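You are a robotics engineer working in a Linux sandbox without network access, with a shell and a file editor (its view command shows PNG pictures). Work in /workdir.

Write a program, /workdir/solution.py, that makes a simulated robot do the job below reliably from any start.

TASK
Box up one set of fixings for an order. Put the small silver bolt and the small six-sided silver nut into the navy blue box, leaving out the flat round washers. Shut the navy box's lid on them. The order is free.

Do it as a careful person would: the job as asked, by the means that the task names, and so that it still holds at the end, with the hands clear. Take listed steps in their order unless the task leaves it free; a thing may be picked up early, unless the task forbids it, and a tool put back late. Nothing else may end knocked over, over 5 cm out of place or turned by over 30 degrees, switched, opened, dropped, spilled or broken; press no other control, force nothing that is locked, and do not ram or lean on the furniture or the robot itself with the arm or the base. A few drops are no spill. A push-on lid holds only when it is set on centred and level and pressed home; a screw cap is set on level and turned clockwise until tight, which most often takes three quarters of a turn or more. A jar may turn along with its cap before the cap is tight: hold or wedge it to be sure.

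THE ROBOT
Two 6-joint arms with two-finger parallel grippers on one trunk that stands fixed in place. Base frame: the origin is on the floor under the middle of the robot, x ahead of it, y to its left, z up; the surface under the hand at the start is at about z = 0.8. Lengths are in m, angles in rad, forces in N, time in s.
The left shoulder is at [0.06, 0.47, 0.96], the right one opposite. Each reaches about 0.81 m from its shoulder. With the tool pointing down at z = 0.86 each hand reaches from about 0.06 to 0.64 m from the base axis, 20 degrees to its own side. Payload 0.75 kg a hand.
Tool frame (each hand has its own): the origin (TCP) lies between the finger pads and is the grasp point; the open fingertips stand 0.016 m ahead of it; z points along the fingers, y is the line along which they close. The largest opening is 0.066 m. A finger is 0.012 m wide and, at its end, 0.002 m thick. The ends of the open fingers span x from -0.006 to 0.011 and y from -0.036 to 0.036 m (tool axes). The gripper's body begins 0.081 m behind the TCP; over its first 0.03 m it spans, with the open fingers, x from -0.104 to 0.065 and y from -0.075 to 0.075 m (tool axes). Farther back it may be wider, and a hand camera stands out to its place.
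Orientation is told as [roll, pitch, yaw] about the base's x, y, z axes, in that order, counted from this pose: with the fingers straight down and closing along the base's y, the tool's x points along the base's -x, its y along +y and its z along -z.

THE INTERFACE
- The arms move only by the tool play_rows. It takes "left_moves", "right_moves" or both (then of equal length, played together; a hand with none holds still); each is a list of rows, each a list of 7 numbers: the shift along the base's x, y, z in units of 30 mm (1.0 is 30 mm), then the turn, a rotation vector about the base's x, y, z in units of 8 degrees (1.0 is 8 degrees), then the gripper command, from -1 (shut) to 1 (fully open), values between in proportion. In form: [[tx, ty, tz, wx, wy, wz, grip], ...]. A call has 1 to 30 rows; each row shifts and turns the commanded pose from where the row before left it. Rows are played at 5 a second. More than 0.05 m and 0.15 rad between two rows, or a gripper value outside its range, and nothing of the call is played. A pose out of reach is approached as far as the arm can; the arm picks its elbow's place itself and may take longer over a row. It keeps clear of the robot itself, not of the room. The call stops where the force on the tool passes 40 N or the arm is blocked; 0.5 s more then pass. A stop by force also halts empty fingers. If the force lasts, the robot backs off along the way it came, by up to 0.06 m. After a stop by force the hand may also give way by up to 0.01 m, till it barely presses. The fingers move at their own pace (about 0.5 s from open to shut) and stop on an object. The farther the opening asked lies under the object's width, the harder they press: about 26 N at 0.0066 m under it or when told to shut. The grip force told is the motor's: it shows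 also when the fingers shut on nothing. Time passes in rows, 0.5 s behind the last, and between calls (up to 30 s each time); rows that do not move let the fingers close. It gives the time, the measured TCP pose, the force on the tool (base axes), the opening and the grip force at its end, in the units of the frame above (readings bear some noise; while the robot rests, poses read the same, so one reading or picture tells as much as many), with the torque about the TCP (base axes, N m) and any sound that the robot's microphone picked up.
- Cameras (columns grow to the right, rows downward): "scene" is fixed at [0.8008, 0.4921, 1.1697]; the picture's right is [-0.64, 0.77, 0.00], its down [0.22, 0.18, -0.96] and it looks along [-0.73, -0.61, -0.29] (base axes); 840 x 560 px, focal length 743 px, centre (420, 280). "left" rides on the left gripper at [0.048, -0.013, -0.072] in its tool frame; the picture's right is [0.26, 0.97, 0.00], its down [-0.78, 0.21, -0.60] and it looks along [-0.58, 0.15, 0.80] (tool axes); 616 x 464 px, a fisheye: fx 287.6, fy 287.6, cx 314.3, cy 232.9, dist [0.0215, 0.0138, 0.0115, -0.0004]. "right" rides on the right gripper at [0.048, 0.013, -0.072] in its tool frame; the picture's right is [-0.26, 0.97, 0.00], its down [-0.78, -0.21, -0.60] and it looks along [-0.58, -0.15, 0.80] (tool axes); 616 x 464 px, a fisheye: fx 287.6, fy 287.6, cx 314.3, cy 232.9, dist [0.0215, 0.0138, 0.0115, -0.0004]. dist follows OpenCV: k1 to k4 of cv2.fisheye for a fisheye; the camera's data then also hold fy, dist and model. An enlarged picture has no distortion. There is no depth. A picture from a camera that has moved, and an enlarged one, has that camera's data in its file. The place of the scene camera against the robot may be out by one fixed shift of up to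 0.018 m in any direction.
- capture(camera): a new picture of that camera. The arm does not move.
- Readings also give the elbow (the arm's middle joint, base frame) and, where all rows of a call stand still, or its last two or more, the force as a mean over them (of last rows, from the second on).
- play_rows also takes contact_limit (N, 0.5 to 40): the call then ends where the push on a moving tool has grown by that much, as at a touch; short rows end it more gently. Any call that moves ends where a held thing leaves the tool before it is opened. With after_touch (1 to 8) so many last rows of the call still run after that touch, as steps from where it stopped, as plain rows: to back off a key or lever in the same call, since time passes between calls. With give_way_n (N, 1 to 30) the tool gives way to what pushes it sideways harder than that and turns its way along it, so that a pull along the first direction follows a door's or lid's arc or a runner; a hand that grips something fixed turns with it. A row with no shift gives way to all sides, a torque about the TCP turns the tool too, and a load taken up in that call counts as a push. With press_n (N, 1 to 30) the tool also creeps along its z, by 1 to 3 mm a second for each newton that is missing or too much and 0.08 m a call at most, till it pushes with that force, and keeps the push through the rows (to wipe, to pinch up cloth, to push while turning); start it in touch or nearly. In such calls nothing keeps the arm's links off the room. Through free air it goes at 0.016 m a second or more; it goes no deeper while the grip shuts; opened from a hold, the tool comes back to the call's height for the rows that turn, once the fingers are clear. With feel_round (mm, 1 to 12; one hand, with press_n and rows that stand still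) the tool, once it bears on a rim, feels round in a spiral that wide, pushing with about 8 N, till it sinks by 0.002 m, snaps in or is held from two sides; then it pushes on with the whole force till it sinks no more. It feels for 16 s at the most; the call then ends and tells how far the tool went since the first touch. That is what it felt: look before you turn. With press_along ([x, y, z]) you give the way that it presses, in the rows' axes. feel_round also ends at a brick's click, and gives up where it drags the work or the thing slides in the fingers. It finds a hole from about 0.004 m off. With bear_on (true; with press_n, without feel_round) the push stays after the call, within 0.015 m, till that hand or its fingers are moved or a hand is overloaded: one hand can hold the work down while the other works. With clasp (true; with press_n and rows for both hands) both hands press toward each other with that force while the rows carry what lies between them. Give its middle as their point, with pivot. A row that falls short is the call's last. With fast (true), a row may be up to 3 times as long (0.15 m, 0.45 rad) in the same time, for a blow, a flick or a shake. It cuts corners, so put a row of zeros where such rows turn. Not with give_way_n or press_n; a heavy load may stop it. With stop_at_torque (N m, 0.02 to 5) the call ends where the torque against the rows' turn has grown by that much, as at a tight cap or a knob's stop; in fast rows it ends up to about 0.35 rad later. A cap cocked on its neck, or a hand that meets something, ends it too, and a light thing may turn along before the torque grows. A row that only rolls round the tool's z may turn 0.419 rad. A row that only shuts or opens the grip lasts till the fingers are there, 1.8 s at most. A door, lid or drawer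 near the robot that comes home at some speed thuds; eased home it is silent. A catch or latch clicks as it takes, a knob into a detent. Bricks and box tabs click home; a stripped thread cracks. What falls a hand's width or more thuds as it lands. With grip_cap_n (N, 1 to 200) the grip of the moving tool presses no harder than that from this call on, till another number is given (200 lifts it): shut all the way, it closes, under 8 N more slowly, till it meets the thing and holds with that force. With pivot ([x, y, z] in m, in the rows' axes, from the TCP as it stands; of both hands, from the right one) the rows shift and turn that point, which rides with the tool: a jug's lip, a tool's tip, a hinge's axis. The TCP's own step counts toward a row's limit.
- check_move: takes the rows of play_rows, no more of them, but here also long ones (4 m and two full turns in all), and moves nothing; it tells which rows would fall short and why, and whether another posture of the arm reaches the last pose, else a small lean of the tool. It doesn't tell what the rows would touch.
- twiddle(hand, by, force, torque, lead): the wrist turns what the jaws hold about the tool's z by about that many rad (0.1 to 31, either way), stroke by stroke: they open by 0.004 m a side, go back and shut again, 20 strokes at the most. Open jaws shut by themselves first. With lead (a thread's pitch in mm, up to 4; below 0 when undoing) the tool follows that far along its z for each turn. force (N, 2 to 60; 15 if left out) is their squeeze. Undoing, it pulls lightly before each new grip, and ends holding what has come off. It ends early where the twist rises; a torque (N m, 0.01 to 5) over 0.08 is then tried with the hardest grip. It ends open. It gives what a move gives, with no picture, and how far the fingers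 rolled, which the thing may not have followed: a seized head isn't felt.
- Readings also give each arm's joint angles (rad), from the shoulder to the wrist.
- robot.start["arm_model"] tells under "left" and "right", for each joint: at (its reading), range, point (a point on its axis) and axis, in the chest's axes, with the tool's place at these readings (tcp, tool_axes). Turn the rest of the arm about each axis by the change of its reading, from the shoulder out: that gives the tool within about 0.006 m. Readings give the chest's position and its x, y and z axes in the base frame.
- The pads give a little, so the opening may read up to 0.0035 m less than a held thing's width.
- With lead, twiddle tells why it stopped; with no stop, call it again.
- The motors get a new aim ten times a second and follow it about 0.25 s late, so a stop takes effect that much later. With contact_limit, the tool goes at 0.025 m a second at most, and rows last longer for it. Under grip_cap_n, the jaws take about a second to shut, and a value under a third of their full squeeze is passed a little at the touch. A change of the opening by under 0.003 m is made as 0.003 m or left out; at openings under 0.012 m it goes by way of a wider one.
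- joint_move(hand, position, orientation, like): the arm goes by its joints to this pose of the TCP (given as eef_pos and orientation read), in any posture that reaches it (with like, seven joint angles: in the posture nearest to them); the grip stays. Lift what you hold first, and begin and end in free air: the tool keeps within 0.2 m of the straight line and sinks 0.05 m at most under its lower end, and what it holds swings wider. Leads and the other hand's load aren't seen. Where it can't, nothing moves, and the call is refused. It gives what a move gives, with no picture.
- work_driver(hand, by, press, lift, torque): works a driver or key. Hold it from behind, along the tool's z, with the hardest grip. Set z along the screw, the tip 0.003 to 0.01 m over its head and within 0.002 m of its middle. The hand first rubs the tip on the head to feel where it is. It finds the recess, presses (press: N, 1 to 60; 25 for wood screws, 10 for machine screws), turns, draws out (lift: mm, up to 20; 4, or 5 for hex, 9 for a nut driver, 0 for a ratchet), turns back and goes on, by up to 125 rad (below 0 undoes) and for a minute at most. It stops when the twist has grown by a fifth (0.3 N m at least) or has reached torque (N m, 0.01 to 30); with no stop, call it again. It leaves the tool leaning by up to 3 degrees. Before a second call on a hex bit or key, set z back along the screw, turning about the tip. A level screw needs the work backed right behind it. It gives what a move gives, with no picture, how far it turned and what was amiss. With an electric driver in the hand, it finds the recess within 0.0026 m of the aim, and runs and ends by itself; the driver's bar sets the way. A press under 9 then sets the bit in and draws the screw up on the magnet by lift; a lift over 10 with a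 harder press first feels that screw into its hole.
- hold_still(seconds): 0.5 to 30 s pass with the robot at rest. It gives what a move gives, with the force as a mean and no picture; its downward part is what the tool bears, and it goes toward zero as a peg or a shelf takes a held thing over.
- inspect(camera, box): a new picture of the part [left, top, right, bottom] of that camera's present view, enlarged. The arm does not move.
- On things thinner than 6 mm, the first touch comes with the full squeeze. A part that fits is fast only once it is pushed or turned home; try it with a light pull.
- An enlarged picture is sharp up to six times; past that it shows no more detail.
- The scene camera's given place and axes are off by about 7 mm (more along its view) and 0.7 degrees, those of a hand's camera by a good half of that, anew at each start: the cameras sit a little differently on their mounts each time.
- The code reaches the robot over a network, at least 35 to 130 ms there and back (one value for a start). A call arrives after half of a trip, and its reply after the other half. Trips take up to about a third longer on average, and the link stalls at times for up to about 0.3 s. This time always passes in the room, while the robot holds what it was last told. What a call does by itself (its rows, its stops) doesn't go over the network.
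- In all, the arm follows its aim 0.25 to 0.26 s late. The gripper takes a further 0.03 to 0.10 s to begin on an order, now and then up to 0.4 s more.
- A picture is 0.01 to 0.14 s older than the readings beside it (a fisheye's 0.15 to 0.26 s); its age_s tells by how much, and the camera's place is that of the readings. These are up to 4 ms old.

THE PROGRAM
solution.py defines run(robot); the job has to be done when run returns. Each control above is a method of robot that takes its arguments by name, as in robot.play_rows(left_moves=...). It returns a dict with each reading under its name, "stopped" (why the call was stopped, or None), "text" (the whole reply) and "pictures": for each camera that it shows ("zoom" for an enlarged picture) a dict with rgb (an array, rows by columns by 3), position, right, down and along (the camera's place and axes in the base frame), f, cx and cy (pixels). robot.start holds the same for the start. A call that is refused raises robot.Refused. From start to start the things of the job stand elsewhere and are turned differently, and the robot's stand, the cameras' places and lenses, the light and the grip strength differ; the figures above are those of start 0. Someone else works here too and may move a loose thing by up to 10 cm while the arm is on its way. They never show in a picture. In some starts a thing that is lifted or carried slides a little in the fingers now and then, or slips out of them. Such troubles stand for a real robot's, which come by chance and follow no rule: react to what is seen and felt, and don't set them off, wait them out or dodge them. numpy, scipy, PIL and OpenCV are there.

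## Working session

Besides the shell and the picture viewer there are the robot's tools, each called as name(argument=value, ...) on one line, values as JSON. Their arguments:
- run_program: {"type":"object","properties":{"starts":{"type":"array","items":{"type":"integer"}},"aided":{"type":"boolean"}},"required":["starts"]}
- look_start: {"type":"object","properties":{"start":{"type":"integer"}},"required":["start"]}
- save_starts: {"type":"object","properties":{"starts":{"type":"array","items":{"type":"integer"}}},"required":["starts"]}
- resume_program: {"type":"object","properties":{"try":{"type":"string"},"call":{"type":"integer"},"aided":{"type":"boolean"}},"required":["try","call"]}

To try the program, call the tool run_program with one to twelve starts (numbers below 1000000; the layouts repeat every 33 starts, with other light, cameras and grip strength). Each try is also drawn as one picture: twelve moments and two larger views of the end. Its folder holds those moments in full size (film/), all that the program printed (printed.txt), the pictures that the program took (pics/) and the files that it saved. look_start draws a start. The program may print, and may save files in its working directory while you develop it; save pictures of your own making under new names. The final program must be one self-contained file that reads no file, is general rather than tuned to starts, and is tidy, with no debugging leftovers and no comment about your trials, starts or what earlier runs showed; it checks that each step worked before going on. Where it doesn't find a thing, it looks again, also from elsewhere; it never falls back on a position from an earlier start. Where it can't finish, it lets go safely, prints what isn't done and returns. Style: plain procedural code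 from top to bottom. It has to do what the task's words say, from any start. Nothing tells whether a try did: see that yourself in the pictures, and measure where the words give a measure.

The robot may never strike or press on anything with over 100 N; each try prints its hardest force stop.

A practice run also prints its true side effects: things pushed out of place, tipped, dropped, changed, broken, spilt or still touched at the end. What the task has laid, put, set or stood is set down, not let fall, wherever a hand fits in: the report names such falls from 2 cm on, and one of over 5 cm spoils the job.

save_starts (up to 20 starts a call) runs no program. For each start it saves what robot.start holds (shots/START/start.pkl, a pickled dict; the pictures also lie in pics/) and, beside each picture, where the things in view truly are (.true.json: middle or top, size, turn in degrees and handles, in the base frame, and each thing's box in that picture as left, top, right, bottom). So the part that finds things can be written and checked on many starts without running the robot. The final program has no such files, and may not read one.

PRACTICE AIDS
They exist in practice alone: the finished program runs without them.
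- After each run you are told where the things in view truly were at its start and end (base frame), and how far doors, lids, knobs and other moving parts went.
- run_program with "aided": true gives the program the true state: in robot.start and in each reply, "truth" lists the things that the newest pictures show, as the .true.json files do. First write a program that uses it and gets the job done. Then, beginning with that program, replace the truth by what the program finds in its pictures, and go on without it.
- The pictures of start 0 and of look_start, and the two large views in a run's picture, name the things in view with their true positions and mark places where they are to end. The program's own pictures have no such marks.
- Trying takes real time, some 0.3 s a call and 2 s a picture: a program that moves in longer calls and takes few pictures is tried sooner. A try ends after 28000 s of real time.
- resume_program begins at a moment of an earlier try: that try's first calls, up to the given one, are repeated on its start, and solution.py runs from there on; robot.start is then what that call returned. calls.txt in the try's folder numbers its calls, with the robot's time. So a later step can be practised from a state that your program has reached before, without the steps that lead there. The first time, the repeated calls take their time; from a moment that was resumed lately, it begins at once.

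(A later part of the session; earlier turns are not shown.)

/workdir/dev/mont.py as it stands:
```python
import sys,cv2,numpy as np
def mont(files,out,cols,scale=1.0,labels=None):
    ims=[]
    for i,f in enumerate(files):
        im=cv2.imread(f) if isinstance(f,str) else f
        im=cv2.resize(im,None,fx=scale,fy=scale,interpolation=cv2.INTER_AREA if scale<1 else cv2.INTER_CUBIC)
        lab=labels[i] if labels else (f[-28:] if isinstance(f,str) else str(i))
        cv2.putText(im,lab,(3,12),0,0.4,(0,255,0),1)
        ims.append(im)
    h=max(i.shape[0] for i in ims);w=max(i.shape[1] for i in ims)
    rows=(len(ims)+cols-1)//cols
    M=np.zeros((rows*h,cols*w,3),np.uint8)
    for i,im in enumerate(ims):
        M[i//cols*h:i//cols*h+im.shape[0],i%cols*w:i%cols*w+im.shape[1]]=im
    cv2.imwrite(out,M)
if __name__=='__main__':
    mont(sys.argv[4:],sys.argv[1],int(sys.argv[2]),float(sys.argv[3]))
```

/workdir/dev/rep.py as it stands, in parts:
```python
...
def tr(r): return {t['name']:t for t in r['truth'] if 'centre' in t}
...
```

```bash
cd /workdir; cat dev/src/50_act.py; cat dev/exp2.py dev/wrap.py dev/rep.py
```

```text
# ---------------------------------------------------------------- handling

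def move(robot, arm, poses, step=0.025):
    """Go through true poses, without making up for the joints' lag."""
    corners = [arm["aim"] + arm["error"], *poses]
    way = np.vstack([between(a, b, 0.9 * step, 0.1) for a, b in zip(corners, corners[1:])])
    return play(robot, arm, in_reach(arm, way) - arm["error"], step)


def settle(robot, arm, goal, sideways, upright):
    """Nudge the hand till it reads close to the goal; the joints' friction leaves it short."""
    for _ in range(9):
        miss = goal - where(arm)
        if np.hypot(*miss[:2]) < sideways and abs(miss[2]) < upright and abs(miss[3:]).max() < 0.03:
            return True
        if miss[2] < -0.008:
            miss[2] += 0.004
        if not nudge(robot, arm, miss):
            return False
    return np.linalg.norm((goal - where(arm))[:3]) < 3 * upright


def sink(robot, arm, goal, beyond):
    """Go down in small steps till the hand bears on something or is that far beyond the goal."""
    unspent = 0.0
    for _ in range(30):
        before = where(arm)
        miss = goal - before
        if miss[2] > beyond - 0.0005 or unspent > (0.004 if miss[2] > -0.003 else 0.02):
            break
        drop = np.clip(-0.5 * miss[2], 0.002, 0.006)
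        if not nudge(robot, arm, 0.6 * miss * (1 - UP) * (miss[2] < -0.002) - drop * UP, 0.003):
            break
        gone = before[2] - where(arm)[2]
        unspent = unspent + drop - gone if gone < 0.4 * drop else 0.0
    return unspent


def rise(robot, arm, slant=False):
    pose = where(arm)
    if pose[2] < SAFE_Z - 0.02:
        lift = SAFE_Z + 0.01 - pose[2]
        move(robot, arm, [raised(arm, pose, min(0.02, lift), slant)], 0.01)
        move(robot, arm, [raised(arm, pose, lift, slant)])


def give_room(robot, arms, worker=None):
    """Send every arm but the worker to its rest."""
    for arm in arms:
        if arm is not worker and np.linalg.norm((where(arm) - rest_pose(arm))[:3]) > 0.05:
            rise(robot, arm)
            move(robot, arm, [raised(arm, where(arm), 0.03), rest_pose(arm)], 0.035)


def look_at(robot, arms, grain, point, arm=None):
    """A view from over a point, by default with the nearer arm."""
    arm = arm or min(arms, key=lambda a: np.linalg.norm(point[:2] - a["shoulder"][:2]))
    give_room(robot, arms, arm)
    rise(robot, arm)
    ahead = bearing(arm, point)
    out = np.clip(np.linalg.norm(point[:2] - arm["shoulder"][:2]), 0.28, 0.535)
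    tips = placed([out, 0, SAFE_Z + 0.01], *arm["shoulder"][:2], ahead)
    arm["grip"] = FULL_OPEN
    move(robot, arm, [np.r_[tips, 0, 0, ahead]], 0.035)
    play(robot, arm, [], rest=2)
    return look(robot, arm, grain)


def find_box(robot, arms, grain, near):
    """Find the box afresh from views all round where it was, or None."""
    views = [look_at(robot, arms, grain, near[:2] + offset, arm)
             for arm in arms for offset in ([-0.07, 0], [0.07, 0])]
    box, fit = fit_box(views, grain)
    debug("box afresh", box, fit)
    return box if fit > 0.6 else None


def box_stayed(view, grain, box):
    """The box as this view places it, or None if it is no longer there."""
    seen, fit = fit_box([view], grain, box)
    change = abs(seen - box)
    debug("box check", (seen - box)[:2] * 1000, np.degrees(seen - box)[2:], fit)
    if np.hypot(*change[:2]) > 0.012 or change[2] > 0.15 or change[3] > 0.25 or fit < 0:
        return None
    return seen


def take(robot, arm, grain, part, grasp, box):
    """Pick a part up. Gives its corners in the hand's frame, or None."""
    goal, slant = grasp["pose"].copy(), grasp["slant"]
    rise(robot, arm)
    arm["grip"] = 0.045
    move(robot, arm, [raised(arm, goal, SAFE_Z - TABLE, slant)], 0.035)
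    if box_stayed(look(robot, arm, grain), grain, box) is None:
        return None
    arm["grip"] = grasp["opening"]
    if not move(robot, arm, [raised(arm, goal, 0.07, slant)], 0.02):
        return None
    look(robot, arm, grain)
    for height in (0.035, 0.011, 0.011, 0.011):
        if not settle(robot, arm, raised(arm, goal, height, slant), 0.001 + height / 30, height / 4):
            return None
        seen = identify(robot, look(robot, arm, grain), part["at"], box)
        debug("seen", seen, "hand off", (where(arm) - goal)[:3] * 1000)
        if not seen or seen["kind"] != part["kind"] or np.linalg.norm(seen["at"] - part["at"]) > 0.005:
            return None
        if abs(wrap(seen["yaw"] - part["yaw"], np.pi if part["kind"] == "bolt" else np.pi / 3)) > 0.3:
            return None
        goal[:3] = grasp["pose"][:3] + seen["at"] - part["at"]
        miss = (raised(arm, goal, where(arm)[2] - goal[2], slant) - where(arm))[:3] @ spin(goal[5])
        if height < 0.02 and abs(miss[0]) < 0.002 and abs(miss[1]) < grasp["opening"] / 8:
            break
    pressed = sink(robot, arm, goal, 0.004)
    debug("down", (where(arm) - goal)[:3] * 1000, pressed)
    view = look(robot, arm, grain)  # DEBUG
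    debug("down seen", (where(arm) - goal)[:3] * 1000, np.degrees(where(arm) - goal)[3:])
    if where(arm)[2] - goal[2] > 0.0035:
        return None
    nudge(robot, arm, pressed * UP)
    set_grip(robot, arm, 0)
    debug("opening", arm["opening"])
    enlarge(robot, view, part["at"], 0.015)  # DEBUG
    if not holds(arm):
        set_grip(robot, arm, grasp["opening"])
        return None
    load = load_of(seen, where(arm))
    load[:, 1] -= load[:, 1].mean()
    move(robot, arm, [raised(arm, goal, CARRY, slant)], 0.01)
    return load if holds(arm) else None


def holds(arm):
    return 0.003 < arm["opening"] < 0.0135


def set_down(robot, arm, grain, load, drop, box, others):
    """Carry the load to the planned pose and let go. False if it was lost or the box has moved."""
    goal = drop["pose"].copy()
    above = raised(arm, goal, TABLE + CARRY - goal[2])
    move(robot, arm, plan_carry(arm, arm["aim"] + arm["error"], above, box, others, load), 0.018)
    play(robot, arm, [])
    if not holds(arm):
        return False
    if box_stayed(look(robot, arm, grain), grain, box) is None:
        return False
    for pose in (above, raised(arm, goal, 0.03), raised(arm, goal, 0.012)):
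        if not (settle(robot, arm, pose, 0.002, 0.005) and holds(arm)):
            return False
    sink(robot, arm, goal, 0)
    debug("set down", (where(arm) - goal)[:3] * 1000, arm["opening"])
    if where(arm)[2] - goal[2] > 0.008:
        return False
    set_grip(robot, arm, RELEASE)
    look(robot, arm, grain)  # DEBUG
    debug("set down seen", (where(arm) - goal)[:3] * 1000)
    return True


def push_lid(robot, arms, grain, box):
    """Ease the lid over from behind with shut fingertips, and press it onto the box."""
    radius = LID_LENGTH - 0.02
    behind = np.r_[lid_point(box, 0, LID_LENGTH, max(box[3], np.pi / 2))[:2], 0] + placed([0, 0.032, 0], 0, 0, box[2])
    behind[2] = lid_point(box, 0, radius, max(box[3], np.pi / 2))[2]
    if box[3] < 1.0:
        behind = lid_point(box, 0, radius, box[3] + 0.5)
    arc = [lid_point(box, 0, radius, angle) for angle in np.arange(box[3] + 0.2, 0.19, -0.1)]
    home = lid_point(box, 0, radius, 0) + [0, 0, 0.001]
    points = np.array([behind, *arc, home])
    arm = min(arms, key=lambda a: np.linalg.norm(points - a["shoulder"], axis=1).max())
    ahead = bearing(arm, box)
    yaw = ahead + wrap(box[2] + np.pi / 2 - ahead, np.pi)
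    poses = in_reach(arm, np.c_[points, np.tile([0, 0, yaw], (len(points), 1))])
    give_room(robot, arms, arm)
    rise(robot, arm)
    arm["grip"] = 0.014
    move(robot, arm, [raised(arm, poses[0], SAFE_Z - behind[2])], 0.035)
    if box_stayed(look(robot, arm, grain), grain, box) is None:
        return
    if move(robot, arm, poses[:1], 0.012) and move(robot, arm, poses[1:-1], 0.005):
        sink(robot, arm, poses[-1], 0.005)
        debug("lid down", (where(arm) - poses[-1])[:3] * 1000)
    rise(robot, arm)


def run(robot):
    arms=[make_arm(robot.start,n) for n in SIDE]
    views=survey(robot,arms)
    grain=map_table(views)
    box,fit=fit_box(views,grain); debug('box',box,fit)
    T={t['name']:t for k,a,r in LOG for t in r['truth'] if 'centre' in t}
    at={k:np.array(T[k]['centre']) for k in('bolt','nut','washer')}
    v=look_at(robot,arms,grain,at['washer']); debug('washer',identify(robot,v,at['washer'],box))
    for kind in('bolt','nut'):
      handed=False
      for attempt in range(4):
        T={t['name']:t for k,a,r in LOG for t in r['truth'] if 'centre' in t}
        at={k:np.array(T[k]['centre']) for k in('bolt','nut','washer')}
        v=look_at(robot,arms,grain,at[kind])
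        debug('spots',spots_in(v,box))
        part=identify(robot,v,at[kind],box); debug('part',part,T[kind]['centre'],T[kind]['yaw'])
        if floor_at(at[kind],box)>TABLE: break
        if not part: continue
        part['handed over']=handed
        others=[at[k] for k in at if k!=kind]
        arm,grasp,direct=plan_transfer(arms,part,box,others); debug(arm['name'],grasp,direct)
        give_room(robot,arms,arm)
        load=take(robot,arm,grain,part,grasp,box)
        if load is None: continue
        drop=plan_into_box(arm,load,box,others) if direct else plan_handover(arm,load,box,others,grain); debug(drop)
        debug('result',set_down(robot,arm,grain,load,drop,box,others)); handed=not direct
    v=look_at(robot,arms,grain,box); box_stayed(v,grain,box)
    push_lid(robot,arms,grain,box)
    find_box(robot,arms,grain,box)


_run = run
def run(robot):
    import pickle, time
    log = [('start', {}, robot.start)]
    class W:
        start = robot.start
        Refused = robot.Refused
        last = robot.start
        def __getattr__(s, k):
            def f(**a):
                r = getattr(robot, k)(**a); log.append((k, a, r)); W.last = r
                for l in r['text'].split('\n'):
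                    if l.startswith('heard'): debug(l)
                return r
            return f
    global LOG
    LOG = log
    try:
        _run(W())
    finally:
        pickle.dump(log, open('log.pkl', 'wb'))

def debug(*a):
    np.set_printoptions(suppress=True,precision=4,linewidth=250)
    with open('debug.txt','a') as f:
        print(len(LOG)-1,*a,file=f)
"""offline helpers: load source, replay a logged run"""
import sys,glob,pickle,time,types
sys.path.insert(0,'/workdir/dev')
import numpy as np, cv2
from mont import mont
np.set_printoptions(suppress=True,precision=1,linewidth=200)
S=types.ModuleType('S')
src=''.join(open(f).read() for f in sorted(glob.glob('/workdir/dev/src/*.py')))
open('/tmp/src_all.py','w').write(src)
exec(compile(src,'/tmp/src_all.py','exec'),S.__dict__)
class Replay:
    Refused=RuntimeError
    def __init__(s,run):
        s.log=pickle.load(open(run+'/log.pkl','rb')); s.start=s.log[0][2]; s.i=0
    def __getattr__(s,k):
        def f(**a):
            s.i+=1
            assert s.log[s.i][0]==k,(s.i,k,s.log[s.i][0])
            return s.log[s.i][2]
        return f
def tr(r): return {t['name']:t for t in r['truth'] if 'centre' in t}
def mmdeg(e): return np.r_[e[:3]*1000,np.degrees(e[3:])]
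def bgr(rgb): return np.clip(rgb,0,255).astype(np.uint8)[...,::-1].copy()
S.debug=lambda *a:None
```

```bash
cd /workdir; cat > /tmp/a.py <<'E'
import sys; sys.path.insert(0,'/workdir/dev')
from rep import *
np.set_printoptions(suppress=True,precision=3,linewidth=220)
log=pickle.load(open('runs/008_start5/log.pkl','rb'))
for i,(k,a,r) in enumerate(log):
    if 50<=i<=80:
        T=tr(r) if 'truth' in r else {}
        s=''
        if k=='play_rows':
            n=list(a)[0]; rows=np.array(a[n]); s=f"{n} n={len(rows)} d={rows[:,:3].sum(0)*30} w={rows[:,3:6].sum(0)*8} g={rows[-1,6]:.2f}"
        print(i,k,round(r.get('t',0),1),s,'L',r.get('left_eef_pos'),r.get('left_opening'),r['stopped'], {n:(np.round(T[n]['centre'],4).tolist(),T[n].get('yaw')) for n in T if 'box' in n} if k!='play_rows' else '')
E
python3 /tmp/a.py; sed 's/array//g; s/np.float64//g; s/\(\.[0-9]\{3\}\)[0-9]*/\1/g; s/  */ /g' runs/008_start5/debug.txt | cut -c1-200 | head -40
```

```text
50 play_rows 74.0 left_moves n=1 d=[0. 0. 0.] w=[0. 0. 0.] g=-1.00 L [0.4025, -0.0713, 0.8702] 0.0046 None 
51 capture 0  L None None None {'navy box lid': ([0.456, -0.071, 0.882], None), 'navy box': ([0.394, -0.08, 0.818], -82.0)}
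52 play_rows 75.9 left_moves n=3 d=[ 0.144 -9.569  5.58 ] w=[-1.53  -0.83   0.784] g=-1.00 L [0.4026, -0.0816, 0.876] 0.0046 None 
53 play_rows 77.2 left_moves n=3 d=[  0.115   0.608 -19.176] w=[ 0.039 -0.098  0.195] g=-1.00 L [0.4034, -0.0826, 0.861] 0.0046 None 
54 play_rows 78.2 left_moves n=2 d=[-0.685  1.608 -4.178] w=[0.446 0.147 0.327] g=-1.00 L [0.4028, -0.0806, 0.8565] 0.0046 None 
55 play_rows 79.4 left_moves n=3 d=[ -0.085  -0.392 -17.675] w=[-0.189  0.296 -0.414] g=-1.00 L [0.4015, -0.0815, 0.8402] 0.0046 None 
56 play_rows 80.4 left_moves n=2 d=[ 1.215  0.508 -5.375] w=[-0.012 -0.099 -0.115] g=-1.00 L [0.4019, -0.0821, 0.8336] 0.0046 None 
57 play_rows 81.7 left_moves n=3 d=[ 0.489  0.665 -5.387] w=[0.084 0.013 0.042] g=-1.00 L [0.4012, -0.0815, 0.8289] 0.0046 None 
58 play_rows 82.9 left_moves n=3 d=[ 0.909  0.305 -3.038] w=[ 0.117 -0.021  0.125] g=-1.00 L [0.4031, -0.0805, 0.8259] 0.0046 None 
59 play_rows 83.9 left_moves n=2 d=[-0.231 -0.295 -1.993] w=[0.115 0.014 0.056] g=-1.00 L [0.403, -0.0802, 0.8224] 0.0046 None 
60 play_rows 85.5 left_moves n=4 d=[0. 0. 0.] w=[0. 0. 0.] g=-0.42 L [0.403, -0.0799, 0.8222] 0.0182 None 
61 capture 0  L None None None {'navy box lid': ([0.456, -0.066, 0.882], None), 'navy box': ([0.394, -0.075, 0.818], -82.0)}
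62 play_rows 87.3 left_moves n=4 d=[-3.399  2.713 19.527] w=[-0.381  0.059 -0.456] g=-0.42 L [0.3996, -0.0746, 0.8216] 0.0182 None 
63 play_rows 89.6 left_moves n=8 d=[ -1.051   1.819 155.663] w=[-6.936 -4.602 -1.094] g=-0.42 L [0.4004, -0.0772, 0.9687] 0.0186 None 
64 play_rows 94.0 left_moves n=19 d=[-113.922  486.229   57.561] w=[19.334 24.877 -0.483] g=-0.42 L [0.2893, 0.4081, 1.0572] 0.0186 None 
65 play_rows 97.2 right_moves n=13 d=[118.048 335.486 -54.322] w=[ 1.025  2.618 48.794] g=1.00 L [0.2892, 0.4081, 1.0572] 0.0186 None 
66 play_rows 98.2 right_moves n=2 d=[0. 0. 0.] w=[0. 0. 0.] g=1.00 L [0.2892, 0.4081, 1.0572] 0.0186 None 
67 capture 0  L None None None {'navy box lid': ([0.453, -0.061, 0.882], None), 'navy box': ([0.391, -0.07, 0.818], -82.0)}
68 inspect 0  L None None None {'navy box lid': ([0.453, -0.061, 0.882], None), 'navy box': ([0.391, -0.07, 0.818], -82.0)}
69 play_rows 102.7 right_moves n=14 d=[-117.293 -336.579   54.795] w=[ -3.617  -0.967 -48.33 ] g=1.00 L [0.2892, 0.408, 1.0572] 0.0186 None 
70 play_rows 105.9 left_moves n=13 d=[ -39. -330.  -55.] w=[  3.93    2.451 -63.733] g=1.00 L [0.2476, 0.0811, 1.0006] 0.0657 None 
71 play_rows 106.9 left_moves n=2 d=[0. 0. 0.] w=[0. 0. 0.] g=1.00 L [0.2476, 0.0811, 1.0006] 0.0657 None 
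72 capture 0  L None None None {'navy box lid': ([0.453, -0.061, 0.882], None), 'navy box': ([0.391, -0.07, 0.818], -82.0)}
73 inspect 0  L None None None {'navy box lid': ([0.453, -0.061, 0.882], None), 'navy box': ([0.391, -0.07, 0.818], -82.0)}
74 play_rows 112.0 left_moves n=14 d=[ 40.177 329.678  52.162] w=[-3.383 -3.547 64.618] g=1.00 L [0.29, 0.4079, 1.0534] 0.0657 None 
75 play_rows 116.4 right_moves n=19 d=[-32.329 484.4   -64.509] w=[13.261 -7.253 89.834] g=0.36 L [0.2898, 0.408, 1.0534] 0.0657 None 
76 capture 0  L None None None {'navy box lid': ([0.453, -0.061, 0.882], None), 'navy box': ([0.391, -0.07, 0.818], -82.0), 'box front wall': ([0.619, 0.334, 0.829], None), 'box inner wall': ([0.626, 0.334, 0.83], None), 'box long tuck flap B': ([0.62, 0.267, 0.83], None)}
77 play_rows 119.1 right_moves n=7 d=[  -0.327    1.283 -107.161] w=[-3.701  0.219  0.095] g=-0.21 L [0.2898, 0.408, 1.0534] 0.0657 None 
78 capture 0  L None None None {'navy box lid': ([0.453, -0.061, 0.882], None), 'navy box': ([0.391, -0.07, 0.818], -82.0), 'box front wall': ([0.619, 0.334, 0.829], None), 'box inner wall': ([0.626, 0.334, 0.83], None), 'box long tuck flap B': ([0.62, 0.267, 0.83], None)}
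79 play_rows 121.3 right_moves n=5 d=[  0.389  -0.444 -33.628] w=[-0.371 -1.211 -0.279] g=-0.21 L [0.2898, 0.408, 1.0534] 0.0657 None 
80 capture 0  L None None None {'navy box lid': ([0.453, -0.061, 0.882], None), 'navy box': ([0.391, -0.07, 0.818], -82.0), 'box front wall': ([0.619, 0.334, 0.829], None), 'box inner wall': ([0.626, 0.334, 0.83], None), 'box long tuck flap B': ([0.62, 0.267, 0.83], None)}
16 box [ 0.400 -0.084 -1.419 1.89 ] 0.922
20 washer {'kind': 'washer', 'at': ([0.598, 0.291, 0.8 ]), 'yaw': (0.135), 'fit': np.float32(0.975)}
23 spots [([0.257, 0.076, 0.804 ]), ([0.407, 0.136 , 0.804 ]), ([0.594, 0.290, 0.804 ]), ([ 0.615, -0.021, 0.804 ]), ([ 0.629, -0.138, 0.804 ]), ([0.635, 0.001, 0.804 ]), ([0.695, 0.356, 0.804])]
24 part {'kind': 'bolt', 'at': ([0.402, 0.136, 0.8 ]), 'yaw': (3.141), 'fit': np.float32(0.882)} [0.4, 0.14, 0.804] -90.0
24 left {'pose': ([ 0.402, 0.136, 0.8 , 0. , -0. , -0. ]), 'opening': 0.026, 'slant': False, 'cost': (0.047)} True
26 box check [-0.5 0. ] [-0.859 1.145] 0.950
31 seen {'kind': 'bolt', 'at': ([0.401, 0.136, 0.8 ]), 'yaw': (3.133), 'fit': np.float32(0.868)} hand off [ 0.361 -0.279 39.036]
36 seen {'kind': 'bolt', 'at': ([0.401, 0.136, 0.8 ]), 'yaw': (3.118), 'fit': np.float32(0.620)} hand off [0.015 1.153 9.524]
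43 down [ 0.618 -1.285 -0.024] 0.005
44 down seen [ 0.792 -1.510 0.177] [-0.536 -0.185 0.200]
46 opening 0.004
48 {'pose': ([ 0.410, -0.082, 0.809, -0.209, -0.362, 0.030]), 'opening': 0.019, 'slant': False, 'cost': (1.159)}
51 box check [-0.5 -0.5] [-0.429 0. ] 0.917
59 set down [ 0.257 0.788 -0.436] 0.004
61 set down seen [ 0.112 1.250 -0.842]
61 result True
67 spots [([0.256, 0.077 , 0.804 ]), ([ 0.418, -0.069 , 0.804 ]), ([ 0.522, -0.272, 0.804 ]), ([0.593, 0.285, 0.804 ]), ([ 0.615, -0.023, 0.804 ]), ([ 0.615 , -0.052, 0.804 ]), ([0.635, 0.001, 0.804 ]
68 part {'kind': 'bolt', 'at': ([ 0.406, -0.070, 0.803 ]), 'yaw': (3.209), 'fit': np.float32(0.766)} [0.409, -0.074, 0.809] -88.0
72 spots [([0.175, 0.136, 0.804 ]), ([0.257, 0.076, 0.804 ]), ([ 0.521, -0.271, 0.804 ]), ([ 0.530, -0.449 , 0.804 ]), ([ 0.544, -0.517, 0.804 ]), ([ 0.548, -0.454, 0.804 ]), ([0.593, 0.290, 0.804 ])]
73 part {'kind': 'nut', 'at': ([0.258 , 0.076, 0.8 ]), 'yaw': (0.530), 'fit': np.float32(0.929)} [0.251, 0.08, 0.802] 152.0
73 right {'pose': ([0.258 , 0.077, 0.800, 0.139, 0.000, 1.577]), 'opening': 0.026, 'slant': False, 'cost': (0.107)} True
76 box check [-0.5 9.5] [0. 0.] 0.949
81 seen {'kind': 'nut', 'at': ([0.256, 0.077, 0.8 ]), 'yaw': (0.523), 'fit': np.float32(0.851)} hand off [-0.584 0.674 40.514]
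84 seen {'kind': 'nut', 'at': ([0.257, 0.077, 0.8 ]), 'yaw': (0.441), 'fit': np.float32(0.841)} hand off [-0.131 -0.610 13.119]
89 down [-1.731 -1.222 0.871] 0.004
90 down seen [-1.629 -0.939 0.951] [-0.257 0.201 -0.151]
92 opening 0.009
94 {'pose': ([ 0.414, -0.107, 0.807, -0. , -0.279, 0.404]), 'opening': 0.019, 'slant': False, 'cost': (0.249)}
97 box check [-4. 12.5] [-0.859 0. ] 0.857
97 result False
100 heard: thud
102 spots [([ 0.418 , -0.068, 0.804 ]), ([ 0.432, -0.126, 0.804 ]), ([ 0.522, -0.272, 0.804 ]), ([0.593, 0.285, 0.804 ]), ([ 0.615, -0.023, 0.804 ]), ([ 0.615, -0.096, 0.804 ]), ([0.636, 0.001, 0.804 
103 part None [0.402, -0.104, 0.847] 85.0
106 box check [-3.5 9.5] [0. 0.573] 0.907
108 box check [-1.5 8.5] [0.429 0. ] 0.947
114 heard: thud
117 lid down [-0.051 0.570 1.090]
133 box afresh [ 0.395 -0.073 4.849 0. ] 0.903
```

```bash
cd /workdir; cat > /tmp/a.py <<'E'
import sys; sys.path.insert(0,'/workdir/dev')
from rep import *
for run in ('runs/008_start1','runs/008_start5'):
  log=pickle.load(open(run+'/log.pkl','rb'))
  last={}
  for i,(k,a,r) in enumerate(log):
    T=tr(r) if 'truth' in r and k!='play_rows' else {}
    for n in ('bolt','nut','navy box'):
        if n in T:
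            v=(T[n]['centre'],T[n].get('size'),T[n].get('yaw'))
            if last.get(n)!=v: print(i,n,v); last[n]=v
E
python3 /tmp/a.py; ls runs/008_start5 runs/008_start5/pics | head -60
```

```text
0 bolt ([0.4, 0.09, 0.804], [0.012, 0.01, 0.02], -90.0)
0 nut ([0.473, 0.068, 0.802], [0.012, 0.01, 0.005], -48.0)
0 navy box ([0.359, -0.094, 0.818], [0.15, 0.092, 0.036], 47.0)
47 bolt ([0.4, 0.091, 0.804], [0.012, 0.01, 0.02], -88.0)
51 bolt ([0.236, 0.073, 0.858], [0.012, 0.01, 0.02], -179.0)
63 bolt ([0.242, 0.066, 0.804], [0.012, 0.01, 0.02], 179.0)
68 bolt ([0.237, 0.067, 0.804], [0.012, 0.01, 0.02], -176.0)
91 bolt ([0.235, 0.065, 0.804], [0.012, 0.01, 0.02], 177.0)
95 bolt ([0.37, -0.072, 0.87], [0.012, 0.01, 0.02], -146.0)
106 bolt ([0.372, -0.075, 0.808], [0.012, 0.01, 0.02], -159.0)
111 bolt ([0.372, -0.075, 0.808], [0.012, 0.01, 0.02], -158.0)
142 nut ([0.474, 0.068, 0.803], [0.012, 0.01, 0.005], -47.0)
146 nut ([0.335, -0.109, 0.853], [0.012, 0.01, 0.005], -154.0)
158 nut ([0.341, -0.115, 0.806], [0.012, 0.01, 0.005], -162.0)
163 nut ([0.339, -0.116, 0.806], [0.012, 0.01, 0.005], -162.0)
186 bolt ([0.371, -0.075, 0.809], [0.012, 0.01, 0.02], -168.0)
186 nut ([0.339, -0.117, 0.806], [0.012, 0.01, 0.005], -162.0)
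186 navy box ([0.358, -0.095, 0.818], [0.15, 0.092, 0.036], 47.0)
0 bolt ([0.4, 0.14, 0.804], [0.012, 0.01, 0.02], -90.0)
0 nut ([0.251, 0.08, 0.802], [0.012, 0.01, 0.005], 152.0)
0 navy box ([0.394, -0.08, 0.818], [0.15, 0.092, 0.036], -82.0)
47 bolt ([0.4, 0.139, 0.804], [0.012, 0.01, 0.02], -90.0)
51 bolt ([0.407, -0.069, 0.861], [0.012, 0.01, 0.02], -92.0)
61 bolt ([0.409, -0.074, 0.809], [0.012, 0.01, 0.02], -88.0)
61 navy box ([0.394, -0.075, 0.818], [0.15, 0.092, 0.036], -82.0)
67 bolt ([0.405, -0.069, 0.809], [0.012, 0.01, 0.02], -88.0)
67 navy box ([0.391, -0.07, 0.818], [0.15, 0.092, 0.036], -82.0)
93 nut ([0.251, 0.081, 0.803], [0.012, 0.01, 0.005], 152.0)
97 nut ([0.402, -0.104, 0.847], [0.012, 0.01, 0.005], 85.0)
102 nut ([0.426, -0.124, 0.806], [0.012, 0.01, 0.005], 91.0)
runs/008_start5:
calls.txt
debug.txt
film
film.png
log.pkl
pics
printed.txt
solution.py

runs/008_start5/pics:
000_left.json
000_left.png
000_right.json
000_right.png
000_scene.json
000_scene.png
002_right.json
002_right.png
004_right.json
004_right.png
007_right.json
007_right.png
009_right.json
009_right.png
012_left.json
012_left.png
014_left.json
014_left.png
017_left.json
017_left.png
019_left.json
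019_left.png
023_left.json
023_left.png
024_zoom.json
024_zoom.png
028_left.json
028_left.png
029_zoom.json
029_zoom.png
031_left.json
031_left.png
034_left.json
034_left.png
036_left.json
036_left.png
037_zoom.json
037_zoom.png
042_left.json
042_left.png
043_zoom.json
043_zoom.png
052_left.json
052_left.png
056_zoom.json
056_zoom.png
061_left.json
061_left.png
073_left.json
```

```bash
cd /workdir; cat > /tmp/a.py <<'E'
import sys; sys.path.insert(0,'/workdir/dev')
from rep import *
np.set_printoptions(suppress=True,precision=3,linewidth=220)
log=pickle.load(open('runs/008_start5/log.pkl','rb'))
for i,(k,a,r) in enumerate(log):
    if 108<=i<=120:
        s=''
        if k=='play_rows':
            n=list(a)[0]; rows=np.array(a[n]); s=f"{n} n={len(rows)} d={rows[:,:3].sum(0)*30}"
        print(i,k,round(r.get('t',0),1),s,r.get('right_eef_pos'),r.get('right_wrist_force'),[l for l in r['text'].split('\n') if 'heard' in l])
print(log[68][2]['pictures']['zoom']['rgb'].shape, log[68][1], {k:v for k,v in log[68][2]['pictures']['zoom'].items() if k!='rgb'})
print(log[114][2]['text'])
E
python3 /tmp/a.py
```

```text
108 capture 0  None None []
109 play_rows 158.3 right_moves n=8 d=[  2.861   0.89  -67.325] [0.505, -0.0707, 0.9228] [-18.7, -14.8, -4.2] []
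110 play_rows 164.9 right_moves n=30 d=[-106.692  -14.752  -12.989] [0.3997, -0.0882, 0.8943] [18.4, 19.1, -1.0] []
111 play_rows 168.2 right_moves n=13 d=[-24.706  -3.764 -37.325] [0.3743, -0.0926, 0.8591] [15.4, 17.5, -1.9] []
112 play_rows 169.4 right_moves n=3 d=[-0.595  1.401 -3.103] [0.373, -0.0906, 0.8558] [16.3, 18.5, -2.2] []
113 play_rows 170.4 right_moves n=2 d=[ 0.185  0.201 -1.998] [0.3732, -0.0902, 0.8555] [13.9, 15.6, -2.8] []
114 play_rows 171.4 right_moves n=2 d=[ 0.065 -0.039 -1.999] [0.3731, -0.0899, 0.854] [9.4, 13.2, -1.7] ['heard: thud']
115 play_rows 172.5 right_moves n=2 d=[ 0.  0. -2.] [0.3731, -0.09, 0.854] [14.3, 15.9, 0.2] []
116 play_rows 173.5 right_moves n=2 d=[ 0.  0. -2.] [0.3731, -0.0899, 0.854] [12.3, 14.8, 2.1] []
117 play_rows 174.5 right_moves n=2 d=[ 0.  0. -2.] [0.3731, -0.0898, 0.854] [11.0, 13.4, 4.2] []
118 play_rows 175.7 right_moves n=3 d=[-3.002 -1.576 13.465] [0.3682, -0.0951, 0.8555] [-1.1, -2.4, -9.3] []
119 play_rows 177.8 right_moves n=7 d=[  0.     0.   125.91] [0.3723, -0.0892, 0.9803] [-1.6, -1.7, -9.0] []
120 play_rows 181.0 right_moves n=13 d=[ -80.633 -321.946   54.993] [0.2949, -0.4072, 1.057] [12.0, 4.5, 3.6] []
(616, 616, 3) {'camera': 'right', 'box': [269, 69, 337, 134]} {'position': array([ 0.369, -0.104,  1.076]), 'right': array([-0.551,  0.833,  0.038]), 'down': array([0.703, 0.44 , 0.559]), 'along': array([ 0.449,  0.335, -0.828]), 'f': 2181.6, 'cx': 404.8, 'cy': 1394.6, 'age_s': 0.207}
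t: 171.4
left_eef_pos: [0.2897, 0.408, 1.0533]
left_orientation: [0.035, -0.07, -0.009]
left_wrist_force: [9.8, -4.2, 2.8]
left_wrist_torque: [-0.02, -0.18, 0.03]
left_opening: 0.0657
left_gripper_force: 0.1
left_joint angles: [0.311, -0.438, 0.0, 2.025, -0.054, 1.501, 0.304]
left_elbow: [-0.0103, 0.4921, 1.257]
right_eef_pos: [0.3731, -0.0899, 0.854]
right_orientation: [-0.016, 0.037, 0.152]
right_wrist_force: [9.4, 13.2, -1.7]
right_wrist_torque: [-0.16, 0.21, 0.0]
right_opening: 0.0137
right_gripper_force: 0.1
right_joint angles: [0.876, 0.621, 0.0, 1.346, 0.014, 1.213, 0.717]
right_elbow: [0.2031, -0.2991, 1.1689]
right joints allow a turn about the tool's z of: [2.269, -3.665]
chest position: [-0.0001, 0.0001, 0.9599]
chest axes: [[1.0, 0.0, 0.0], [0.0, 1.0, 0.0], [0.0, 0.0, 1.0]]
heard: thud
```

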